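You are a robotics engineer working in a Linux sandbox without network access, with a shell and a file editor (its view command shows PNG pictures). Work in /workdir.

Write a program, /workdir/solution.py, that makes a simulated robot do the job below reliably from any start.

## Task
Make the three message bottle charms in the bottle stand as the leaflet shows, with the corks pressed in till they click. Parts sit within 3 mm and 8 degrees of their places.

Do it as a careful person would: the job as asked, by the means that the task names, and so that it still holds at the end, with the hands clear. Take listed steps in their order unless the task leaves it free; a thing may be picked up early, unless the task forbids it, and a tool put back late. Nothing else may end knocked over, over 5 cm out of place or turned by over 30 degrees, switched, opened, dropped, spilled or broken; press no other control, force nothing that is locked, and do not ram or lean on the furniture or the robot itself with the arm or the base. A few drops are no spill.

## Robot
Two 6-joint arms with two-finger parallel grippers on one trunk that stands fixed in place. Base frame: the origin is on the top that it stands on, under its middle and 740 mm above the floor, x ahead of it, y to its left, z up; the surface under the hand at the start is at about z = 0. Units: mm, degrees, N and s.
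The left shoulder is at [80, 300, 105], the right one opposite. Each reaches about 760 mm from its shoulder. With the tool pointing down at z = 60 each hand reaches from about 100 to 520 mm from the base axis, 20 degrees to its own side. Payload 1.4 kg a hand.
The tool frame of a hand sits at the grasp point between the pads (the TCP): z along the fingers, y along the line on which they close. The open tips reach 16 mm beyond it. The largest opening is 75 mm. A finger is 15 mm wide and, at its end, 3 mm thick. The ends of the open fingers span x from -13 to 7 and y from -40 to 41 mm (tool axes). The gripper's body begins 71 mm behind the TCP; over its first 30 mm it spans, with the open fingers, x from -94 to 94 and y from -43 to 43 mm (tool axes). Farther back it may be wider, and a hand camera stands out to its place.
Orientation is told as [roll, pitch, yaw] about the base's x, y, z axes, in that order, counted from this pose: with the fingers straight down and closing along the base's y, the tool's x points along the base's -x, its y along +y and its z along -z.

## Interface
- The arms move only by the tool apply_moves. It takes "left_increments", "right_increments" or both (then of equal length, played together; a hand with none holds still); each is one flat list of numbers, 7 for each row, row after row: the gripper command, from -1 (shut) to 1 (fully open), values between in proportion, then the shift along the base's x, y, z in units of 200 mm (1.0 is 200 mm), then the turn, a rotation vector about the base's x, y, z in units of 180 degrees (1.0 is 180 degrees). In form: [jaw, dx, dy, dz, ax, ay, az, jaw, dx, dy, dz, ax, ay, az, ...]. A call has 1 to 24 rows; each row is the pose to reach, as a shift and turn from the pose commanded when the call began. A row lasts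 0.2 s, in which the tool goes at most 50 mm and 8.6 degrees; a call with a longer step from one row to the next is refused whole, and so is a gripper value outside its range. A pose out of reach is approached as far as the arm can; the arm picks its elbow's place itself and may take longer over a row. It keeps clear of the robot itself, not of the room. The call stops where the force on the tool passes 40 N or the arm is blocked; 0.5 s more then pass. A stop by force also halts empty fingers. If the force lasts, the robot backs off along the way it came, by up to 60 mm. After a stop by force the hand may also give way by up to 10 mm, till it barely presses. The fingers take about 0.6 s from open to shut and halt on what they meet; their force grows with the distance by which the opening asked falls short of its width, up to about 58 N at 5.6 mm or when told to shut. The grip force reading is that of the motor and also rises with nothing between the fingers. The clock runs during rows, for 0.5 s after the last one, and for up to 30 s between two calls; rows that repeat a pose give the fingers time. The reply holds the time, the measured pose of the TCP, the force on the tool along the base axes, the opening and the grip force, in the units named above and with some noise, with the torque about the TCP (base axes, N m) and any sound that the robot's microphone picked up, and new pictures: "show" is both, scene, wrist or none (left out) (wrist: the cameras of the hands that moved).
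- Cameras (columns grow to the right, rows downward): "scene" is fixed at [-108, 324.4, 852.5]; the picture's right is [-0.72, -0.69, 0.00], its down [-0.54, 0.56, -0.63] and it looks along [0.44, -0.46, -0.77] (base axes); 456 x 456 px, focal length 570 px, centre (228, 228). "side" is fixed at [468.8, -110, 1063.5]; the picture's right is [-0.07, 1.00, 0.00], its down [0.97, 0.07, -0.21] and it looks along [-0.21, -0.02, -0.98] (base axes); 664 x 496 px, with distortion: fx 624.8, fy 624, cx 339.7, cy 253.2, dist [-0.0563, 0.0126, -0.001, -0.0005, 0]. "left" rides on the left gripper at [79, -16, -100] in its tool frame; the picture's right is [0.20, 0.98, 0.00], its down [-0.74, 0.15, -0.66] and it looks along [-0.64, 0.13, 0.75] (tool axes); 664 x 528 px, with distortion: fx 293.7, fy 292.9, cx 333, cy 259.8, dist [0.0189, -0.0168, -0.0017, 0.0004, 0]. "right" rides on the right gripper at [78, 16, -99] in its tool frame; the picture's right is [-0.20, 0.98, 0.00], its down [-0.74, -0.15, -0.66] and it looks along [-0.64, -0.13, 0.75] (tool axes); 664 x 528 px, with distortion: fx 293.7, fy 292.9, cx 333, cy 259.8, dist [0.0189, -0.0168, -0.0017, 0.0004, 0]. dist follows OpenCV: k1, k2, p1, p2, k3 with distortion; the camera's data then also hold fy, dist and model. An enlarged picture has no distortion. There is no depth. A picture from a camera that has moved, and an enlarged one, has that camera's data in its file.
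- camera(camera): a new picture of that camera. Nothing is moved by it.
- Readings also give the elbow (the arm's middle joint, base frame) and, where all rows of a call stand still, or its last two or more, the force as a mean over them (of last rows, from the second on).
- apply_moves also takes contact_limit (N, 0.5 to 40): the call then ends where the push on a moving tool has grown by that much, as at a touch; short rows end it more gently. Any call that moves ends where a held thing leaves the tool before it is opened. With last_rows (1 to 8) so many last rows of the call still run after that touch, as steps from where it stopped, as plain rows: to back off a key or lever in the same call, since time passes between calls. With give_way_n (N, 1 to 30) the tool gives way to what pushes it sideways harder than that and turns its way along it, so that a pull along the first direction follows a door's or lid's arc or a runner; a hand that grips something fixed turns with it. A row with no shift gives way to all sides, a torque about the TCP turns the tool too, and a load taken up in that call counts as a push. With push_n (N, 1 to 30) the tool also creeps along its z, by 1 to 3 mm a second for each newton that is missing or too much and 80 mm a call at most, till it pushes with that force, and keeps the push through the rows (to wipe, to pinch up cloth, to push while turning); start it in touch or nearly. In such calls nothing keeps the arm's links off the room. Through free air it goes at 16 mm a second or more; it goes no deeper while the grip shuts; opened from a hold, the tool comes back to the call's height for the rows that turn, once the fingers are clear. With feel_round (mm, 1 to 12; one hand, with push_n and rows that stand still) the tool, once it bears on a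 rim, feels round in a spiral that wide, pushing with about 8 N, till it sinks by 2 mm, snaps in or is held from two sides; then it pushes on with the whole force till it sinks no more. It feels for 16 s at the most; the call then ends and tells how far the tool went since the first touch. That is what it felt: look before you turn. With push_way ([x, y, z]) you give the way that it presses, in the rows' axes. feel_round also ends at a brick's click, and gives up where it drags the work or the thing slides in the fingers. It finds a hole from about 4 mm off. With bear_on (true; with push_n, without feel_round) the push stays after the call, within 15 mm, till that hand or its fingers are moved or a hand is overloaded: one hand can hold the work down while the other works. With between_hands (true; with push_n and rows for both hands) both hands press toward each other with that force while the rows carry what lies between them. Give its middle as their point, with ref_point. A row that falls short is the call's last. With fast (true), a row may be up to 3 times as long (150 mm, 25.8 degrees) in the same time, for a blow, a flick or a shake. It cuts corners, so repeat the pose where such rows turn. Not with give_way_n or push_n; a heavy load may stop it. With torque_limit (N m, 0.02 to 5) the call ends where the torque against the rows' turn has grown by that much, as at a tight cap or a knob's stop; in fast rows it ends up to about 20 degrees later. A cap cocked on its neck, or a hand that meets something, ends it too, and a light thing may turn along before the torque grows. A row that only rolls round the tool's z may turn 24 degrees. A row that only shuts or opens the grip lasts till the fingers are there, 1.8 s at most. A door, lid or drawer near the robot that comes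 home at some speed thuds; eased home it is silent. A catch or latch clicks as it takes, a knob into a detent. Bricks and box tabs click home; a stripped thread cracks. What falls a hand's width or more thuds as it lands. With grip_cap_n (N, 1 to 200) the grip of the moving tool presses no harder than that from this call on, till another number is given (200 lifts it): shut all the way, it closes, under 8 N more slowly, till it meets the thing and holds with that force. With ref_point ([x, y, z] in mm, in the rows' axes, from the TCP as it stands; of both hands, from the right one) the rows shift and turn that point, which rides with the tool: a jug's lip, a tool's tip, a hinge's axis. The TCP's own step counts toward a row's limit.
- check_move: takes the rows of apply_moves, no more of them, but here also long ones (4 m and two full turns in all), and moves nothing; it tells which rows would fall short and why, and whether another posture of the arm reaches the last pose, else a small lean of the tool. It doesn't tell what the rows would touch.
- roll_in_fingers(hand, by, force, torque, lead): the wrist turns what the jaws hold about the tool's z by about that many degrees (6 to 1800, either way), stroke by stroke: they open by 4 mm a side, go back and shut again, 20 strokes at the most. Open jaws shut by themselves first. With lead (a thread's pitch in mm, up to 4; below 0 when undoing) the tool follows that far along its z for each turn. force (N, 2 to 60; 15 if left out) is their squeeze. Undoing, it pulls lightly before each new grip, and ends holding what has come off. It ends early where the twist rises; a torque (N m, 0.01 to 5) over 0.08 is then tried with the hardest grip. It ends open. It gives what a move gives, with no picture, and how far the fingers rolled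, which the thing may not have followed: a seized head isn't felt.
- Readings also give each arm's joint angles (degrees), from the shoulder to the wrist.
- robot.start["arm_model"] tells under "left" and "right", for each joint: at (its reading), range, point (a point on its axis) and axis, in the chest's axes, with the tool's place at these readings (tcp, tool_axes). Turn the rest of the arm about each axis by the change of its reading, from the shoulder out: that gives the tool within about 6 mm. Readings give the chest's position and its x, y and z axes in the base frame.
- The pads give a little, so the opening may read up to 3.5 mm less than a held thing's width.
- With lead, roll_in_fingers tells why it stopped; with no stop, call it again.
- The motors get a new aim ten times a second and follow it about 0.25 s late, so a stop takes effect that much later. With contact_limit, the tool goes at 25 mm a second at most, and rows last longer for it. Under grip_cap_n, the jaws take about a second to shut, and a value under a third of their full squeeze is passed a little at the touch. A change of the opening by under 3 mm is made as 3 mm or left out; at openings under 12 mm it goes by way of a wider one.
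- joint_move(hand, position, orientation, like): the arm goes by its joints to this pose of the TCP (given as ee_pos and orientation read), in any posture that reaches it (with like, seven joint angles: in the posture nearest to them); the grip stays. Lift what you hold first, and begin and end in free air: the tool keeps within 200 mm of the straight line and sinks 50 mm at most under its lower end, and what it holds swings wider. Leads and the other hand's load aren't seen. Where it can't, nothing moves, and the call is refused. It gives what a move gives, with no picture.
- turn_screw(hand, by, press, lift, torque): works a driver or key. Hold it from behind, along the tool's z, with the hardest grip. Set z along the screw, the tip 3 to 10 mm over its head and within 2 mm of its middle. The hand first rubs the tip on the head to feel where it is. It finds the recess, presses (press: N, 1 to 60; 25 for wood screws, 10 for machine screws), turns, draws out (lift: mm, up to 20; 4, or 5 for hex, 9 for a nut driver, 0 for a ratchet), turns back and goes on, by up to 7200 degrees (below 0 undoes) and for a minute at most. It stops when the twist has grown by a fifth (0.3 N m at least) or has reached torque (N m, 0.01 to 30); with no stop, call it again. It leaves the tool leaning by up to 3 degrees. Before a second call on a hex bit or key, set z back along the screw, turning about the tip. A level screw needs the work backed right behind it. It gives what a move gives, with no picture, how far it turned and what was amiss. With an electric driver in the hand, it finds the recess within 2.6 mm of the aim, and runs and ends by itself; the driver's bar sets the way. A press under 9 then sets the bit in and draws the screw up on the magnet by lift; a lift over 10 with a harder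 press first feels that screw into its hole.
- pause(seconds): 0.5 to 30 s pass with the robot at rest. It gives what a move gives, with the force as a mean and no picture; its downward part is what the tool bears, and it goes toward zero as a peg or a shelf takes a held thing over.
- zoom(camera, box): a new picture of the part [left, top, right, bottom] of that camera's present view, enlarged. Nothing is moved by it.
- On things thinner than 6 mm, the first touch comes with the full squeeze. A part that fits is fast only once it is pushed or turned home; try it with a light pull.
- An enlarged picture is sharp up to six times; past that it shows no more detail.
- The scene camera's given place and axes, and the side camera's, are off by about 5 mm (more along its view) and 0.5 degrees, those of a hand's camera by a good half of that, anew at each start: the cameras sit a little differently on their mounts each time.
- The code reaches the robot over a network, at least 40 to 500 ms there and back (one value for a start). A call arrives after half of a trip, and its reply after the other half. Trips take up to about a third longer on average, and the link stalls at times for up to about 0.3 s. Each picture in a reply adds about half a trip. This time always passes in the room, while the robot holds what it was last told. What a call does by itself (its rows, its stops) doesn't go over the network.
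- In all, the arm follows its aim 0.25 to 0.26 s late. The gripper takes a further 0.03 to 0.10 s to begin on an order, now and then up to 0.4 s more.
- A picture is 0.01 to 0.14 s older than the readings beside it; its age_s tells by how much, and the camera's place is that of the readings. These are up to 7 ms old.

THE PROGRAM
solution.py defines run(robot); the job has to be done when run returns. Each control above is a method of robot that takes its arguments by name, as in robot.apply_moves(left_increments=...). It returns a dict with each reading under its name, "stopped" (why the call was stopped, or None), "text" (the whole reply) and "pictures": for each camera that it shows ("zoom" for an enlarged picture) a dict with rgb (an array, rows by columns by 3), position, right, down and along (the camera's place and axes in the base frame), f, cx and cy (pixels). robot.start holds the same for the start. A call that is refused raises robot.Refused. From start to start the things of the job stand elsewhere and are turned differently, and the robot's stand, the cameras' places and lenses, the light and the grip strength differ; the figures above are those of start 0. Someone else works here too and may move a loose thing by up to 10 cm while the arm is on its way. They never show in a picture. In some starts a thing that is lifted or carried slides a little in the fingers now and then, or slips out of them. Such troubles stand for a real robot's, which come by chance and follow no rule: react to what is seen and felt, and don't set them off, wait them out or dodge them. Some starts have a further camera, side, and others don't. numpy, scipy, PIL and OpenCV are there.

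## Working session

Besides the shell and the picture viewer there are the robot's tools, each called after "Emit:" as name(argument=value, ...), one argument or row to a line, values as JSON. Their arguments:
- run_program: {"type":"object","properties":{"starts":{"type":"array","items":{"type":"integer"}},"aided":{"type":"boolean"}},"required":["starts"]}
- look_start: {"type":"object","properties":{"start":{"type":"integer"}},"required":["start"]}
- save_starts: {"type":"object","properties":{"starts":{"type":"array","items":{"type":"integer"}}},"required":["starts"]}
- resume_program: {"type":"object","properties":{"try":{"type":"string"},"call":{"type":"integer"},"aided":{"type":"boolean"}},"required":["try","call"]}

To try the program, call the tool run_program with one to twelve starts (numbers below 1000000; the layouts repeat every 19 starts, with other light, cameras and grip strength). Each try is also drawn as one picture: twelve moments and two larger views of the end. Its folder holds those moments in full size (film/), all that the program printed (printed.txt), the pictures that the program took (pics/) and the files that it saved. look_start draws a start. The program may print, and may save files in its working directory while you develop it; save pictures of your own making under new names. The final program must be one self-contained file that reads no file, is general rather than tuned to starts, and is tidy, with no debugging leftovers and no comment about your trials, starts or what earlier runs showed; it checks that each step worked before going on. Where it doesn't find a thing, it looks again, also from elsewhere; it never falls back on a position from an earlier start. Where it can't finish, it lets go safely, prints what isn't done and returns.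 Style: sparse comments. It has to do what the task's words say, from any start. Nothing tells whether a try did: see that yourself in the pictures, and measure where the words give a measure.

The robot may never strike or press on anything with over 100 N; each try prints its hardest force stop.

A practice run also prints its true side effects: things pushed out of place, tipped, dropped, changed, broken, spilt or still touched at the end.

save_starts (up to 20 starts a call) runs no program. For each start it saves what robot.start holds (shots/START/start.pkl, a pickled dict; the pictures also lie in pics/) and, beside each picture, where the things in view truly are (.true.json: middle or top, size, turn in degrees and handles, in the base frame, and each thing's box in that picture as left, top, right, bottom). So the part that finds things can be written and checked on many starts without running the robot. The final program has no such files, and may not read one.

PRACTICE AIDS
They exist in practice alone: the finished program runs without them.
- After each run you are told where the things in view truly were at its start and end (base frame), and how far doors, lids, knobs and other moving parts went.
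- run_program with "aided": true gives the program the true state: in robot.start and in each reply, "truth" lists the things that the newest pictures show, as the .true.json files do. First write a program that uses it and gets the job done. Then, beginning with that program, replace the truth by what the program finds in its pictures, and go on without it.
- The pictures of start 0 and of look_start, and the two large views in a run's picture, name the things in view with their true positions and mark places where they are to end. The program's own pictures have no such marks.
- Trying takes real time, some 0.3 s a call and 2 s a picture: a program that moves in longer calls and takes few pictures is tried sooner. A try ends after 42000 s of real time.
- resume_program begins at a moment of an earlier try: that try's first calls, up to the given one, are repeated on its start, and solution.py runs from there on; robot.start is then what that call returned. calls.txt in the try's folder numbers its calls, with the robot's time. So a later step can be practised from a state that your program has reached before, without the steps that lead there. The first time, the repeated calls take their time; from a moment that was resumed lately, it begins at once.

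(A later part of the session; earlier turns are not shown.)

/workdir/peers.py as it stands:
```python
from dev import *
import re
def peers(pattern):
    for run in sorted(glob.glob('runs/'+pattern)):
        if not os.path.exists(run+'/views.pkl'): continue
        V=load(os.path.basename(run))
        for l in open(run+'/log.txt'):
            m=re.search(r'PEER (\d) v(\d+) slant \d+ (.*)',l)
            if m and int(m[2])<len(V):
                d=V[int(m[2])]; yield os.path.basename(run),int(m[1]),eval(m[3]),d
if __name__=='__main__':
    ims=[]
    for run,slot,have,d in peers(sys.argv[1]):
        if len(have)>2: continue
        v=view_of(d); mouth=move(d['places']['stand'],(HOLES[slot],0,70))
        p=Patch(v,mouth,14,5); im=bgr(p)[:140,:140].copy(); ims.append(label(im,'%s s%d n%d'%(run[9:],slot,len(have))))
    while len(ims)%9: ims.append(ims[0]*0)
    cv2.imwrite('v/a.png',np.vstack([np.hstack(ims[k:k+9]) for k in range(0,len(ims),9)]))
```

Emit:
run_program(
  starts=[700,701,702,703,704,705,706,707,708,709,710,711],
  aided=false,
)

```text
start 700: the program ran to its end; ended at 914 s after 592 calls; force stops 0; side effects: none; picture: runs/058_start700/film.png
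truly, at the start (base frame, mm): charm bottle middle [539.0, 150.0, 10.0], turned -89.0 degrees; pink glass pearl middle [354.0, -515.0, 15.0], turned 86.0 degrees; blue paper scroll middle [324.0, -487.0, 23.0], turned -176.0 degrees; charm bottle middle [328.0, -59.0, 37.0], turned 165.0 degrees; yellow glass pearl middle [454.0, -583.0, 7.0], turned -40.0 degrees; green paper scroll middle [346.0, -390.0, 23.0], turned -26.0 degrees; charm bottle middle [320.0, 192.0, 29.0], turned -21.0 degrees; teal glass pearl middle [433.0, -525.0, 15.0], turned -134.0 degrees; red paper scroll middle [467.0, -339.0, 23.0], turned 36.0 degrees; cork stopper middle [472.0, 77.0, 18.0], turned -1.0 degrees; cork stopper middle [539.0, 78.0, 10.0], turned -136.0 degrees; cork stopper middle [382.0, -10.0, 18.0], turned 129.0 degrees; floral fabric middle [387.0, 330.0, 24.0], its own corners [[320.0, 420.0, 5.0], [261.0, 324.0, 0.0], [400.0, 241.0, 26.0], [510.0, 243.0, 1.0]], 23% lying open; black glass pearl middle [293.0, -407.0, 18.0], turned -89.0 degrees; scroll board middle [343.0, -431.0, 9.0], turned -89.0 degrees; purple paper scroll middle [404.0, -455.0, 23.0], turned -89.0 degrees
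truly, at the end (base frame, mm): charm bottle middle [318.0, -253.0, 41.0], turned -86.0 degrees; pink glass pearl middle [317.0, -139.0, 22.0], turned 155.0 degrees; blue paper scroll middle [317.0, -142.0, 43.0], turned -103.0 degrees; charm bottle middle [317.0, -141.0, 41.0], turned 158.0 degrees; yellow glass pearl middle [316.0, -196.0, 22.0], turned 126.0 degrees; green paper scroll middle [318.0, -196.0, 43.0], turned 18.0 degrees; charm bottle middle [317.0, -197.0, 41.0], turned -57.0 degrees; teal glass pearl middle [317.0, -253.0, 22.0], turned -106.0 degrees; red paper scroll middle [319.0, -252.0, 43.0], turned 50.0 degrees; cork stopper middle [317.0, -197.0, 76.0], turned 92.0 degrees; cork stopper middle [318.0, -253.0, 76.0], turned 87.0 degrees; cork stopper middle [317.0, -141.0, 76.0], turned 89.0 degrees; black glass pearl middle [293.0, -406.0, 18.0], turned -89.0 degrees; bottle stand middle [317.0, -197.0, 11.0], turned -90.0 degrees; floral fabric middle [387.0, 330.0, 24.0], its own corners [[320.0, 420.0, 5.0], [261.0, 324.0, 0.0], [400.0, 241.0, 26.0], [510.0, 243.0, 1.0]], 23% lying open; scroll board middle [343.0, -430.0, 9.0], turned -89.0 degrees

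start 701: the program ran to its end; ended at 800 s after 591 calls; force stops 0; side effects: none; picture: runs/058_start701/film.png
truly, at the start (base frame, mm): charm bottle middle [500.0, -47.0, 10.0], turned 90.0 degrees; pink glass pearl middle [449.0, -587.0, 7.0], turned 3.0 degrees; blue paper scroll middle [478.0, -372.0, 23.0], turned 0.0 degrees; charm bottle middle [456.0, -15.0, 37.0], turned 95.0 degrees; yellow glass pearl middle [466.0, -548.0, 15.0], turned -68.0 degrees; green paper scroll middle [386.0, -621.0, 15.0], turned 116.0 degrees; charm bottle middle [455.0, 70.0, 37.0], turned -106.0 degrees; teal glass pearl middle [367.0, -351.0, 15.0], turned -58.0 degrees; red paper scroll middle [496.0, -477.0, 15.0], turned 129.0 degrees; cork stopper middle [350.0, 33.0, 18.0], turned 39.0 degrees; cork stopper middle [414.0, -74.0, 18.0], turned -145.0 degrees; cork stopper middle [335.0, -62.0, 18.0], turned 96.0 degrees; floral fabric middle [387.0, 330.0, 24.0], its own corners [[320.0, 420.0, 5.0], [261.0, 324.0, 0.0], [400.0, 241.0, 26.0], [510.0, 243.0, 1.0]], 23% lying open; black glass pearl middle [307.0, -427.0, 18.0], turned -90.0 degrees; scroll board middle [357.0, -452.0, 9.0], turned -90.0 degrees; purple paper scroll middle [417.0, -477.0, 23.0], turned -90.0 degrees
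truly, at the end (base frame, mm): charm bottle middle [317.0, -253.0, 41.0], turned 136.0 degrees; pink glass pearl middle [318.0, -140.0, 22.0], turned 111.0 degrees; blue paper scroll middle [317.0, -142.0, 43.0], turned 41.0 degrees; charm bottle middle [318.0, -141.0, 41.0], turned 89.0 degrees; yellow glass pearl middle [316.0, -197.0, 22.0], turned 98.0 degrees; green paper scroll middle [317.0, -197.0, 43.0], turned -175.0 degrees; charm bottle middle [317.0, -197.0, 41.0], turned -124.0 degrees; teal glass pearl middle [318.0, -253.0, 22.0], turned -37.0 degrees; red paper scroll middle [316.0, -252.0, 43.0], turned 160.0 degrees; cork stopper middle [317.0, -253.0, 76.0], turned 87.0 degrees; cork stopper middle [317.0, -197.0, 76.0], turned 88.0 degrees; cork stopper middle [318.0, -141.0, 76.0], turned -90.0 degrees; black glass pearl middle [307.0, -427.0, 18.0], turned -90.0 degrees; bottle stand middle [317.0, -197.0, 11.0], turned -90.0 degrees; floral fabric middle [387.0, 330.0, 24.0], its own corners [[320.0, 420.0, 5.0], [261.0, 324.0, 0.0], [400.0, 241.0, 26.0], [510.0, 243.0, 1.0]], 23% lying open

start 702: the program ran to its end; ended at 831 s after 621 calls; force stops 0; side effects: none; picture: runs/058_start702/film.png
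truly, at the start (base frame, mm): charm bottle middle [335.0, -146.0, 10.0], turned 178.0 degrees; pink glass pearl middle [202.0, -394.0, 15.0], turned 117.0 degrees; blue paper scroll middle [393.0, -374.0, 15.0], turned 6.0 degrees; charm bottle middle [382.0, 102.0, 10.0], turned -100.0 degrees; yellow glass pearl middle [255.0, -569.0, 15.0], turned 38.0 degrees; green paper scroll middle [375.0, -635.0, 15.0], turned -71.0 degrees; charm bottle middle [274.0, -93.0, 37.0], turned 88.0 degrees; teal glass pearl middle [238.0, -637.0, 7.0], turned -66.0 degrees; red paper scroll middle [319.0, -636.0, 15.0], turned 142.0 degrees; cork stopper middle [235.0, -18.0, 18.0], turned 19.0 degrees; cork stopper middle [205.0, -96.0, 18.0], turned 90.0 degrees; cork stopper middle [359.0, 55.0, 11.0], turned 4.0 degrees; bottle charm leaflet middle [523.0, -307.0, 133.0], turned -92.0 degrees; floral fabric middle [287.0, 280.0, 24.0], its own corners [[220.0, 370.0, 5.0], [161.0, 274.0, 0.0], [300.0, 191.0, 26.0], [410.0, 193.0, 1.0]], 23% lying open; bottle stand middle [217.0, -247.0, 11.0], turned -90.0 degrees; purple paper scroll middle [317.0, -527.0, 23.0], turned -90.0 degrees
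truly, at the end (base frame, mm): charm bottle middle [217.0, -247.0, 41.0], turned 11.0 degrees; pink glass pearl middle [217.0, -191.0, 22.0], turned -140.0 degrees; blue paper scroll middle [217.0, -189.0, 43.0], turned 120.0 degrees; charm bottle middle [218.0, -303.0, 41.0], turned -88.0 degrees; yellow glass pearl middle [218.0, -248.0, 22.0], turned -149.0 degrees; green paper scroll middle [217.0, -246.0, 43.0], turned -27.0 degrees; charm bottle middle [217.0, -190.0, 41.0], turned 77.0 degrees; teal glass pearl middle [217.0, -303.0, 22.0], turned 4.0 degrees; red paper scroll middle [218.0, -303.0, 43.0], turned 174.0 degrees; cork stopper middle [217.0, -247.0, 76.0], turned -91.0 degrees; cork stopper middle [217.0, -190.0, 76.0], turned 90.0 degrees; cork stopper middle [218.0, -303.0, 76.0], turned 92.0 degrees; floral fabric middle [287.0, 280.0, 24.0], its own corners [[220.0, 370.0, 5.0], [161.0, 274.0, 0.0], [300.0, 191.0, 26.0], [410.0, 193.0, 1.0]], 23% lying open; bottle stand middle [217.0, -247.0, 11.0], turned -90.0 degrees; bottle charm leaflet middle [523.0, -307.0, 133.0], turned -92.0 degrees; black glass pearl middle [207.0, -477.0, 18.0], turned -90.0 degrees

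start 703: the program ran to its end; ended at 935 s after 558 calls; force stops 0; side effects: none; picture: runs/058_start703/film.png
truly, at the start (base frame, mm): charm bottle middle [416.0, 93.0, 37.0], turned -47.0 degrees; pink glass pearl middle [470.0, -383.0, 15.0], turned 142.0 degrees; blue paper scroll middle [360.0, -462.0, 23.0], turned -90.0 degrees; charm bottle middle [331.0, 181.0, 37.0], turned -79.0 degrees; yellow glass pearl middle [403.0, -343.0, 15.0], turned 149.0 degrees; green paper scroll middle [477.0, -412.0, 23.0], turned -156.0 degrees; charm bottle middle [331.0, 110.0, 37.0], turned 0.0 degrees; teal glass pearl middle [389.0, -444.0, 15.0], turned -115.0 degrees; red paper scroll middle [373.0, -517.0, 23.0], turned -116.0 degrees; cork stopper middle [321.0, -46.0, 18.0], turned 30.0 degrees; cork stopper middle [391.0, -34.0, 18.0], turned 21.0 degrees; cork stopper middle [410.0, 163.0, 18.0], turned 0.0 degrees; floral fabric middle [387.0, 330.0, 24.0], its own corners [[320.0, 420.0, 5.0], [261.0, 324.0, 0.0], [400.0, 241.0, 26.0], [510.0, 243.0, 1.0]], 23% lying open; black glass pearl middle [309.0, -438.0, 18.0], turned -90.0 degrees; scroll board middle [359.0, -462.0, 9.0], turned -90.0 degrees; purple paper scroll middle [419.0, -487.0, 23.0], turned -90.0 degrees
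truly, at the end (base frame, mm): charm bottle middle [317.0, -197.0, 41.0], turned -67.0 degrees; pink glass pearl middle [317.0, -140.0, 22.0], turned -113.0 degrees; blue paper scroll middle [318.0, -141.0, 43.0], turned -27.0 degrees; charm bottle middle [318.0, -253.0, 41.0], turned -132.0 degrees; yellow glass pearl middle [316.0, -197.0, 22.0], turned -131.0 degrees; green paper scroll middle [318.0, -198.0, 43.0], turned -124.0 degrees; charm bottle middle [317.0, -141.0, 41.0], turned -23.0 degrees; teal glass pearl middle [318.0, -253.0, 22.0], turned -111.0 degrees; red paper scroll middle [317.0, -254.0, 43.0], turned -70.0 degrees; cork stopper middle [317.0, -197.0, 76.0], turned -92.0 degrees; cork stopper middle [317.0, -141.0, 76.0], turned -92.0 degrees; cork stopper middle [318.0, -253.0, 76.0], turned -92.0 degrees; floral fabric middle [387.0, 330.0, 24.0], its own corners [[320.0, 420.0, 5.0], [261.0, 324.0, 0.0], [400.0, 241.0, 26.0], [510.0, 243.0, 1.0]], 23% lying open; bottle stand middle [317.0, -197.0, 11.0], turned -90.0 degrees; black glass pearl middle [309.0, -438.0, 18.0], turned -90.0 degrees

start 704: the program ran to its end; ended at 758 s after 571 calls; force stops 0; side effects: none; picture: runs/058_start704/film.png
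truly, at the start (base frame, mm): charm bottle middle [451.0, -36.0, 37.0], turned 164.0 degrees; pink glass pearl middle [363.0, -413.0, 15.0], turned -123.0 degrees; blue paper scroll middle [459.0, -435.0, 23.0], turned 66.0 degrees; charm bottle middle [326.0, 144.0, 37.0], turned 7.0 degrees; yellow glass pearl middle [349.0, -319.0, 7.0], turned 35.0 degrees; green paper scroll middle [388.0, -456.0, 23.0], turned -97.0 degrees; charm bottle middle [341.0, 29.0, 37.0], turned 99.0 degrees; teal glass pearl middle [389.0, -365.0, 15.0], turned -63.0 degrees; red paper scroll middle [467.0, -375.0, 23.0], turned 155.0 degrees; cork stopper middle [476.0, 215.0, 10.0], turned -91.0 degrees; cork stopper middle [404.0, 143.0, 18.0], turned -83.0 degrees; cork stopper middle [378.0, 66.0, 18.0], turned -178.0 degrees; floral fabric middle [387.0, 330.0, 23.0], its own corners [[320.0, 420.0, 5.0], [261.0, 324.0, 0.0], [400.0, 241.0, 26.0], [513.0, 247.0, 2.0]], 23% lying open; bottle stand middle [317.0, -197.0, 11.0], turned -90.0 degrees; black glass pearl middle [307.0, -427.0, 18.0], turned -90.0 degrees; scroll board middle [357.0, -452.0, 9.0], turned -90.0 degrees
truly, at the end (base frame, mm): charm bottle middle [317.0, -141.0, 41.0], turned 167.0 degrees; pink glass pearl middle [316.0, -140.0, 22.0], turned -65.0 degrees; blue paper scroll middle [318.0, -141.0, 43.0], turned 122.0 degrees; charm bottle middle [317.0, -253.0, 41.0], turned -50.0 degrees; yellow glass pearl middle [318.0, -197.0, 22.0], turned 145.0 degrees; green paper scroll middle [316.0, -198.0, 43.0], turned -37.0 degrees; charm bottle middle [317.0, -197.0, 41.0], turned 68.0 degrees; teal glass pearl middle [316.0, -254.0, 21.0], turned -56.0 degrees; red paper scroll middle [318.0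, -254.0, 43.0], turned 180.0 degrees; cork stopper middle [317.0, -253.0, 76.0], turned -88.0 degrees; cork stopper middle [317.0, -197.0, 76.0], turned 88.0 degrees; cork stopper middle [317.0, -141.0, 76.0], turned -93.0 degrees; black glass pearl middle [307.0, -427.0, 18.0], turned -90.0 degrees; bottle stand middle [317.0, -197.0, 11.0], turned -90.0 degrees; floral fabric middle [387.0, 330.0, 23.0], its own corners [[320.0, 420.0, 5.0], [261.0, 324.0, 0.0], [400.0, 241.0, 26.0], [514.0, 247.0, 2.0]], 23% lying open; scroll board middle [357.0, -452.0, 9.0], turned -90.0 degrees

start 705: the program ran to its end; ended at 937 s after 637 calls; force stops 0; side effects: none; picture: runs/058_start705/film.png
truly, at the start (base frame, mm): charm bottle middle [326.0, 74.0, 37.0], turned -165.0 degrees; pink glass pearl middle [342.0, -504.0, 15.0], turned -151.0 degrees; blue paper scroll middle [372.0, -457.0, 23.0], turned -111.0 degrees; charm bottle middle [395.0, 163.0, 37.0], turned 124.0 degrees; yellow glass pearl middle [449.0, -421.0, 15.0], turned 20.0 degrees; green paper scroll middle [463.0, -318.0, 15.0], turned 128.0 degrees; charm bottle middle [344.0, -77.0, 29.0], turned -30.0 degrees; teal glass pearl middle [441.0, -563.0, 15.0], turned -48.0 degrees; red paper scroll middle [459.0, -378.0, 23.0], turned 135.0 degrees; cork stopper middle [442.0, 5.0, 18.0], turned -48.0 degrees; cork stopper middle [527.0, 93.0, 10.0], turned 157.0 degrees; cork stopper middle [316.0, 160.0, 18.0], turned -78.0 degrees; floral fabric middle [387.0, 330.0, 24.0], its own corners [[320.0, 420.0, 5.0], [261.0, 324.0, 0.0], [400.0, 241.0, 26.0], [510.0, 243.0, 1.0]], 23% lying open; black glass pearl middle [303.0, -430.0, 18.0], turned -89.0 degrees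; scroll board middle [353.0, -455.0, 9.0], turned -89.0 degrees; purple paper scroll middle [413.0, -479.0, 23.0], turned -89.0 degrees
truly, at the end (base frame, mm): charm bottle middle [317.0, -197.0, 41.0], turned 167.0 degrees; pink glass pearl middle [318.0, -142.0, 22.0], turned -84.0 degrees; blue paper scroll middle [318.0, -141.0, 43.0], turned -38.0 degrees; charm bottle middle [317.0, -253.0, 41.0], turned 79.0 degrees; yellow glass pearl middle [318.0, -196.0, 22.0], turned 19.0 degrees; green paper scroll middle [317.0, -198.0, 43.0], turned 158.0 degrees; charm bottle middle [317.0, -142.0, 41.0], turned -37.0 degrees; teal glass pearl middle [316.0, -253.0, 22.0], turned 0.0 degrees; red paper scroll middle [318.0, -253.0, 43.0], turned 159.0 degrees; cork stopper middle [317.0, -142.0, 76.0], turned -90.0 degrees; cork stopper middle [317.0, -253.0, 76.0], turned -92.0 degrees; cork stopper middle [317.0, -197.0, 76.0], turned -92.0 degrees; bottle stand middle [317.0, -197.0, 11.0], turned -90.0 degrees; floral fabric middle [387.0, 330.0, 24.0], its own corners [[320.0, 420.0, 5.0], [261.0, 324.0, 0.0], [400.0, 241.0, 26.0], [510.0, 243.0, 1.0]], 23% lying open
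Mishap: the left arm was stopped: stopped in row 21 (left hand): the held thing left the tool; the commanded pose is now the measured one.

start 706: the program ran to its end; ended at 1036 s after 600 calls; force stops 0; side effects: none; picture: runs/058_start706/film.png
truly, at the start (base frame, mm): charm bottle middle [406.0, 96.0, 37.0], turned 16.0 degrees; pink glass pearl middle [311.0, -494.0, 15.0], turned 169.0 degrees; blue paper scroll middle [334.0, -604.0, 23.0], turned -9.0 degrees; charm bottle middle [303.0, -101.0, 37.0], turned 3.0 degrees; yellow glass pearl middle [417.0, -532.0, 15.0], turned -23.0 degrees; green paper scroll middle [409.0, -405.0, 23.0], turned -129.0 degrees; charm bottle middle [375.0, 143.0, 29.0], turned 99.0 degrees; teal glass pearl middle [293.0, -405.0, 15.0], turned 140.0 degrees; red paper scroll middle [400.0, -469.0, 23.0], turned -69.0 degrees; cork stopper middle [252.0, -97.0, 18.0], turned 3.0 degrees; cork stopper middle [454.0, 86.0, 10.0], turned 45.0 degrees; cork stopper middle [323.0, 118.0, 18.0], turned -52.0 degrees; floral fabric middle [337.0, 280.0, 24.0], its own corners [[270.0, 370.0, 5.0], [211.0, 274.0, 0.0], [350.0, 191.0, 26.0], [460.0, 193.0, 1.0]], 23% lying open; bottle charm leaflet middle [578.0, -278.0, 133.0], turned -91.0 degrees; bottle stand middle [267.0, -247.0, 11.0], turned -90.0 degrees; purple paper scroll middle [373.0, -537.0, 23.0], turned -82.0 degrees
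truly, at the end (base frame, mm): charm bottle middle [267.0, -247.0, 41.0], turned -47.0 degrees; pink glass pearl middle [266.0, -191.0, 22.0], turned -95.0 degrees; blue paper scroll middle [267.0, -190.0, 43.0], turned 67.0 degrees; charm bottle middle [267.0, -191.0, 41.0], turned -8.0 degrees; yellow glass pearl middle [267.0, -247.0, 22.0], turned -82.0 degrees; green paper scroll middle [266.0, -248.0, 43.0], turned -97.0 degrees; charm bottle middle [267.0, -303.0, 41.0], turned -27.0 degrees; teal glass pearl middle [268.0, -304.0, 22.0], turned 163.0 degrees; red paper scroll middle [266.0, -303.0, 43.0], turned -39.0 degrees; cork stopper middle [267.0, -191.0, 76.0], turned -92.0 degrees; cork stopper middle [267.0, -303.0, 76.0], turned -92.0 degrees; cork stopper middle [267.0, -247.0, 76.0], turned 87.0 degrees; floral fabric middle [337.0, 280.0, 24.0], its own corners [[270.0, 370.0, 5.0], [211.0, 274.0, 0.0], [350.0, 191.0, 26.0], [460.0, 193.0, 1.0]], 23% lying open; bottle stand middle [267.0, -247.0, 11.0], turned -90.0 degrees
Mishap: the cork does not show where it was.

start 707: the program ran to its end; ended at 738 s after 548 calls; force stops 0; side effects: none; picture: runs/058_start707/film.png
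truly, at the start (base frame, mm): charm bottle middle [366.0, 124.0, 37.0], turned -101.0 degrees; pink glass pearl middle [349.0, -505.0, 15.0], turned -120.0 degrees; blue paper scroll middle [340.0, -400.0, 23.0], turned 4.0 degrees; charm bottle middle [313.0, 160.0, 37.0], turned 76.0 degrees; yellow glass pearl middle [450.0, -580.0, 15.0], turned -68.0 degrees; green paper scroll middle [323.0, -571.0, 23.0], turned 61.0 degrees; charm bottle middle [294.0, -38.0, 37.0], turned 78.0 degrees; teal glass pearl middle [467.0, -378.0, 15.0], turned 174.0 degrees; red paper scroll middle [361.0, -360.0, 23.0], turned -134.0 degrees; cork stopper middle [347.0, 32.0, 18.0], turned -150.0 degrees; cork stopper middle [470.0, 86.0, 18.0], turned -86.0 degrees; cork stopper middle [475.0, -8.0, 18.0], turned -70.0 degrees; floral fabric middle [387.0, 330.0, 24.0], its own corners [[320.0, 420.0, 5.0], [261.0, 324.0, 0.0], [400.0, 241.0, 26.0], [510.0, 243.0, 1.0]], 23% lying open; bottle stand middle [317.0, -197.0, 11.0], turned -90.0 degrees; black glass pearl middle [310.0, -445.0, 18.0], turned -99.0 degrees; scroll board middle [356.0, -477.0, 9.0], turned -99.0 degrees
truly, at the end (base frame, mm): charm bottle middle [317.0, -197.0, 41.0], turned -134.0 degrees; pink glass pearl middle [317.0, -139.0, 22.0], turned -44.0 degrees; blue paper scroll middle [317.0, -141.0, 43.0], turned 64.0 degrees; charm bottle middle [317.0, -253.0, 41.0], turned 31.0 degrees; yellow glass pearl middle [316.0, -197.0, 22.0], turned -119.0 degrees; green paper scroll middle [317.0, -198.0, 43.0], turned 130.0 degrees; charm bottle middle [317.0, -141.0, 41.0], turned 66.0 degrees; teal glass pearl middle [316.0, -253.0, 21.0], turned 129.0 degrees; red paper scroll middle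 [318.0, -254.0, 43.0], turned -107.0 degrees; cork stopper middle [317.0, -141.0, 76.0], turned 92.0 degrees; cork stopper middle [317.0, -253.0, 76.0], turned -92.0 degrees; cork stopper middle [317.0, -197.0, 76.0], turned -93.0 degrees; floral fabric middle [387.0, 330.0, 24.0], its own corners [[320.0, 420.0, 5.0], [261.0, 324.0, 0.0], [400.0, 241.0, 26.0], [510.0, 243.0, 1.0]], 23% lying open; bottle stand middle [317.0, -197.0, 11.0], turned -90.0 degrees; black glass pearl middle [310.0, -445.0, 18.0], turned -99.0 degrees

start 708: the program ran to its end; ended at 901 s after 632 calls; force stops 0; side effects: none; picture: runs/058_start708/film.png
truly, at the start (base frame, mm): charm bottle middle [240.0, -113.0, 37.0], turned 86.0 degrees; pink glass pearl middle [395.0, -498.0, 15.0], turned 166.0 degrees; blue paper scroll middle [377.0, -558.0, 23.0], turned -45.0 degrees; charm bottle middle [396.0, 0.0, 10.0], turned 86.0 degrees; green paper scroll middle [247.0, -417.0, 15.0], turned 69.0 degrees; charm bottle middle [349.0, -51.0, 37.0], turned 87.0 degrees; red paper scroll middle [393.0, -615.0, 23.0], turned 12.0 degrees; cork stopper middle [239.0, 119.0, 10.0], turned -96.0 degrees; cork stopper middle [268.0, -153.0, 18.0], turned 166.0 degrees; cork stopper middle [335.0, 2.0, 18.0], turned -62.0 degrees; black glass pearl middle [222.0, -535.0, 18.0], turned -90.0 degrees; scroll board middle [272.0, -560.0, 9.0], turned -90.0 degrees; floral fabric middle [287.0, 230.0, 24.0], its own corners [[220.0, 320.0, 5.0], [161.0, 224.0, 0.0], [300.0, 141.0, 26.0], [410.0, 143.0, 1.0]], 23% lying open; purple paper scroll middle [332.0, -584.0, 23.0], turned -90.0 degrees; bottle stand middle [217.0, -297.0, 11.0], turned -90.0 degrees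; journal leaflet middle [489.0, 639.0, 93.0], turned -90.0 degrees
truly, at the end (base frame, mm): charm bottle middle [217.0, -241.0, 41.0], turned 53.0 degrees; pink glass pearl middle [217.0, -240.0, 22.0], turned -141.0 degrees; blue paper scroll middle [217.0, -242.0, 43.0], turned 4.0 degrees; charm bottle middle [217.0, -353.0, 41.0], turned -47.0 degrees; green paper scroll middle [217.0, -298.0, 43.0], turned 85.0 degrees; charm bottle middle [217.0, -297.0, 41.0], turned 21.0 degrees; red paper scroll middle [218.0, -352.0, 43.0], turned 23.0 degrees; cork stopper middle [217.0, -353.0, 76.0], turned -92.0 degrees; cork stopper middle [217.0, -241.0, 76.0], turned -92.0 degrees; cork stopper middle [217.0, -297.0, 76.0], turned -91.0 degrees; floral fabric middle [287.0, 230.0, 24.0], its own corners [[220.0, 320.0, 5.0], [161.0, 224.0, 0.0], [300.0, 141.0, 26.0], [410.0, 143.0, 1.0]], 23% lying open; bottle stand middle [217.0, -297.0, 11.0], turned -90.0 degrees; bottle charm leaflet middle [522.0, -180.0, 133.0], turned -91.0 degrees

start 709: the program ran to its end; ended at 1108 s after 614 calls; force stops 0; side effects: none; picture: runs/058_start709/film.png
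truly, at the start (base frame, mm): charm bottle middle [387.0, 68.0, 37.0], turned 126.0 degrees; pink glass pearl middle [372.0, -318.0, 7.0], turned 53.0 degrees; blue paper scroll middle [264.0, -578.0, 23.0], turned -159.0 degrees; charm bottle middle [231.0, -76.0, 37.0], turned 50.0 degrees; yellow glass pearl middle [363.0, -383.0, 15.0], turned -80.0 degrees; green paper scroll middle [346.0, -479.0, 23.0], turned -160.0 degrees; charm bottle middle [265.0, -27.0, 37.0], turned -180.0 degrees; teal glass pearl middle [224.0, -361.0, 15.0], turned -153.0 degrees; red paper scroll middle [242.0, -501.0, 23.0], turned -178.0 degrees; cork stopper middle [302.0, 146.0, 18.0], turned -93.0 degrees; cork stopper middle [350.0, 202.0, 10.0], turned 87.0 degrees; cork stopper middle [257.0, 140.0, 18.0], turned -161.0 degrees; bottle charm leaflet middle [528.0, -257.0, 133.0], turned -91.0 degrees; floral fabric middle [287.0, 330.0, 24.0], its own corners [[220.0, 420.0, 5.0], [161.0, 324.0, 0.0], [300.0, 241.0, 26.0], [410.0, 243.0, 1.0]], 23% lying open; purple paper scroll middle [317.0, -492.0, 23.0], turned -91.0 degrees; bottle stand middle [217.0, -197.0, 11.0], turned -90.0 degrees
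truly, at the end (base frame, mm): charm bottle middle [218.0, -253.0, 41.0], turned 50.0 degrees; pink glass pearl middle [216.0, -142.0, 22.0], turned 60.0 degrees; blue paper scroll middle [217.0, -139.0, 43.0], turned -64.0 degrees; charm bottle middle [217.0, -141.0, 41.0], turned 50.0 degrees; yellow glass pearl middle [217.0, -196.0, 22.0], turned -28.0 degrees; green paper scroll middle [216.0, -197.0, 43.0], turned -93.0 degrees; charm bottle middle [217.0, -197.0, 41.0], turned 136.0 degrees; teal glass pearl middle [217.0, -254.0, 22.0], turned -151.0 degrees; red paper scroll middle [218.0, -253.0, 43.0], turned -137.0 degrees; cork stopper middle [217.0, -197.0, 76.0], turned -88.0 degrees; cork stopper middle [218.0, -253.0, 76.0], turned 89.0 degrees; cork stopper middle [217.0, -141.0, 76.0], turned -90.0 degrees; floral fabric middle [287.0, 330.0, 24.0], its own corners [[220.0, 420.0, 5.0], [161.0, 324.0, 0.0], [300.0, 241.0, 26.0], [410.0, 243.0, 1.0]], 23% lying open; bottle stand middle [217.0, -197.0, 11.0], turned -90.0 degrees; black glass pearl middle [208.0, -439.0, 18.0], turned -91.0 degrees; bottle charm leaflet middle [528.0, -257.0, 133.0], turned -91.0 degrees

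start 710: the program ran to its end; ended at 922 s after 574 calls; force stops 0; side effects: none; picture: runs/058_start710/film.png
truly, at the start (base frame, mm): charm bottle middle [382.0, 68.0, 37.0], turned 52.0 degrees; pink glass pearl middle [448.0, -476.0, 15.0], turned 162.0 degrees; blue paper scroll middle [447.0, -569.0, 23.0], turned 73.0 degrees; charm bottle middle [348.0, 167.0, 37.0], turned 72.0 degrees; yellow glass pearl middle [355.0, -550.0, 15.0], turned -16.0 degrees; green paper scroll middle [351.0, -379.0, 23.0], turned 158.0 degrees; charm bottle middle [405.0, 175.0, 37.0], turned 161.0 degrees; teal glass pearl middle [450.0, -422.0, 15.0], turned 24.0 degrees; red paper scroll middle [302.0, -540.0, 23.0], turned 156.0 degrees; cork stopper middle [472.0, -11.0, 18.0], turned -131.0 degrees; cork stopper middle [468.0, 203.0, 14.0], turned 66.0 degrees; cork stopper middle [482.0, 84.0, 18.0], turned -129.0 degrees; floral fabric middle [387.0, 330.0, 24.0], its own corners [[320.0, 420.0, 5.0], [261.0, 324.0, 0.0], [400.0, 241.0, 26.0], [510.0, 243.0, 1.0]], 23% lying open; black glass pearl middle [313.0, -425.0, 18.0], turned -93.0 degrees; scroll board middle [361.0, -453.0, 9.0], turned -93.0 degrees; purple paper scroll middle [419.0, -481.0, 23.0], turned -93.0 degrees
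truly, at the end (base frame, mm): charm bottle middle [317.0, -141.0, 41.0], turned 37.0 degrees; pink glass pearl middle [317.0, -142.0, 22.0], turned -153.0 degrees; blue paper scroll middle [317.0, -141.0, 43.0], turned 141.0 degrees; charm bottle middle [317.0, -197.0, 41.0], turned 32.0 degrees; yellow glass pearl middle [317.0, -197.0, 22.0], turned 44.0 degrees; green paper scroll middle [318.0, -198.0, 43.0], turned -164.0 degrees; charm bottle middle [317.0, -253.0, 41.0], turned 113.0 degrees; teal glass pearl middle [317.0, -254.0, 22.0], turned 40.0 degrees; red paper scroll middle [316.0, -253.0, 43.0], turned -99.0 degrees; cork stopper middle [317.0, -197.0, 76.0], turned -90.0 degrees; cork stopper middle [317.0, -141.0, 76.0], turned 90.0 degrees; cork stopper middle [317.0, -253.0, 76.0], turned -90.0 degrees; bottle stand middle [317.0, -197.0, 11.0], turned -90.0 degrees; black glass pearl middle [313.0, -425.0, 18.0], turned -93.0 degrees; floral fabric middle [387.0, 330.0, 24.0], its own corners [[320.0, 420.0, 5.0], [261.0, 324.0, 0.0], [400.0, 241.0, 26.0], [510.0, 243.0, 1.0]], 23% lying open

start 711: the program ran to its end; ended at 826 s after 581 calls; force stops 0; side effects: none; picture: runs/058_start711/film.png
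truly, at the start (base frame, mm): charm bottle middle [368.0, 173.0, 37.0], turned 60.0 degrees; pink glass pearl middle [464.0, -457.0, 15.0], turned -78.0 degrees; blue paper scroll middle [450.0, -416.0, 23.0], turned -54.0 degrees; charm bottle middle [532.0, 105.0, 10.0], turned 84.0 degrees; yellow glass pearl middle [442.0, -319.0, 7.0], turned -149.0 degrees; green paper scroll middle [499.0, -581.0, 15.0], turned -15.0 degrees; charm bottle middle [353.0, 33.0, 37.0], turned 103.0 degrees; teal glass pearl middle [486.0, -370.0, 15.0], turned -55.0 degrees; red paper scroll middle [446.0, -362.0, 23.0], turned 32.0 degrees; cork stopper middle [370.0, -37.0, 18.0], turned 35.0 degrees; cork stopper middle [478.0, 21.0, 18.0], turned 164.0 degrees; cork stopper middle [316.0, -43.0, 18.0], turned -93.0 degrees; floral fabric middle [387.0, 330.0, 24.0], its own corners [[320.0, 420.0, 5.0], [261.0, 324.0, 0.0], [400.0, 241.0, 26.0], [510.0, 243.0, 1.0]], 23% lying open; bottle stand middle [317.0, -197.0, 11.0], turned -90.0 degrees; black glass pearl middle [307.0, -427.0, 18.0], turned -90.0 degrees; scroll board middle [357.0, -452.0, 9.0], turned -90.0 degrees
truly, at the end (base frame, mm): charm bottle middle [317.0, -197.0, 41.0], turned 24.0 degrees; pink glass pearl middle [317.0, -141.0, 22.0], turned 78.0 degrees; blue paper scroll middle [316.0, -140.0, 43.0], turned -8.0 degrees; charm bottle middle [317.0, -252.0, 41.0], turned -149.0 degrees; yellow glass pearl middle [318.0, -197.0, 22.0], turned 151.0 degrees; green paper scroll middle [316.0, -197.0, 43.0], turned 53.0 degrees; charm bottle middle [317.0, -141.0, 41.0], turned 88.0 degrees; teal glass pearl middle [316.0, -253.0, 22.0], turned 42.0 degrees; red paper scroll middle [318.0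, -252.0, 43.0], turned 55.0 degrees; cork stopper middle [317.0, -197.0, 76.0], turned 92.0 degrees; cork stopper middle [317.0, -252.0, 76.0], turned 91.0 degrees; cork stopper middle [317.0, -141.0, 76.0], turned -92.0 degrees; floral fabric middle [387.0, 330.0, 24.0], its own corners [[320.0, 420.0, 5.0], [261.0, 324.0, 0.0], [400.0, 241.0, 26.0], [510.0, 243.0, 1.0]], 23% lying open; bottle stand middle [317.0, -197.0, 11.0], turned -90.0 degrees
```

```bash
cd /workdir && cmp solution.py bak/final2.py && cat pearls.py && for s in 705 706 708; do echo == $s; cat runs/058_start$s/printed.txt; ls runs/058_start$s; ls runs/058_start$s/pics | wc -l; done
```

```text
from peers import *
ims=[]
for pat in sys.argv[1:]:
    for run,slot,have,d in peers(pat):
        if have not in (['bottle'],['bottle','pearl']): continue
        v=view_of(d); mouth=move(d['places']['stand'],(HOLES[slot],0,70))
        im=bgr(Patch(v,mouth,14,5))[:140,:140].copy(); ims.append(label(im,'%s s%d n%d'%(run[9:],slot,len(have))))
while len(ims)%6: ims.append(ims[0]*0)
cv2.imwrite('v/a.png',np.vstack([np.hstack(ims[k:k+6]) for k in range(0,len(ims),6)]))
== 705
Mishap: the left arm was stopped: stopped in row 21 (left hand): the held thing left the tool; the commanded pose is now the measured one.
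calls.txt
film
film.png
pics
printed.txt
solution.py
456
== 706
Mishap: the cork does not show where it was.
calls.txt
film
film.png
pics
printed.txt
solution.py
434
== 708
calls.txt
film
film.png
pics
printed.txt
solution.py
436
```

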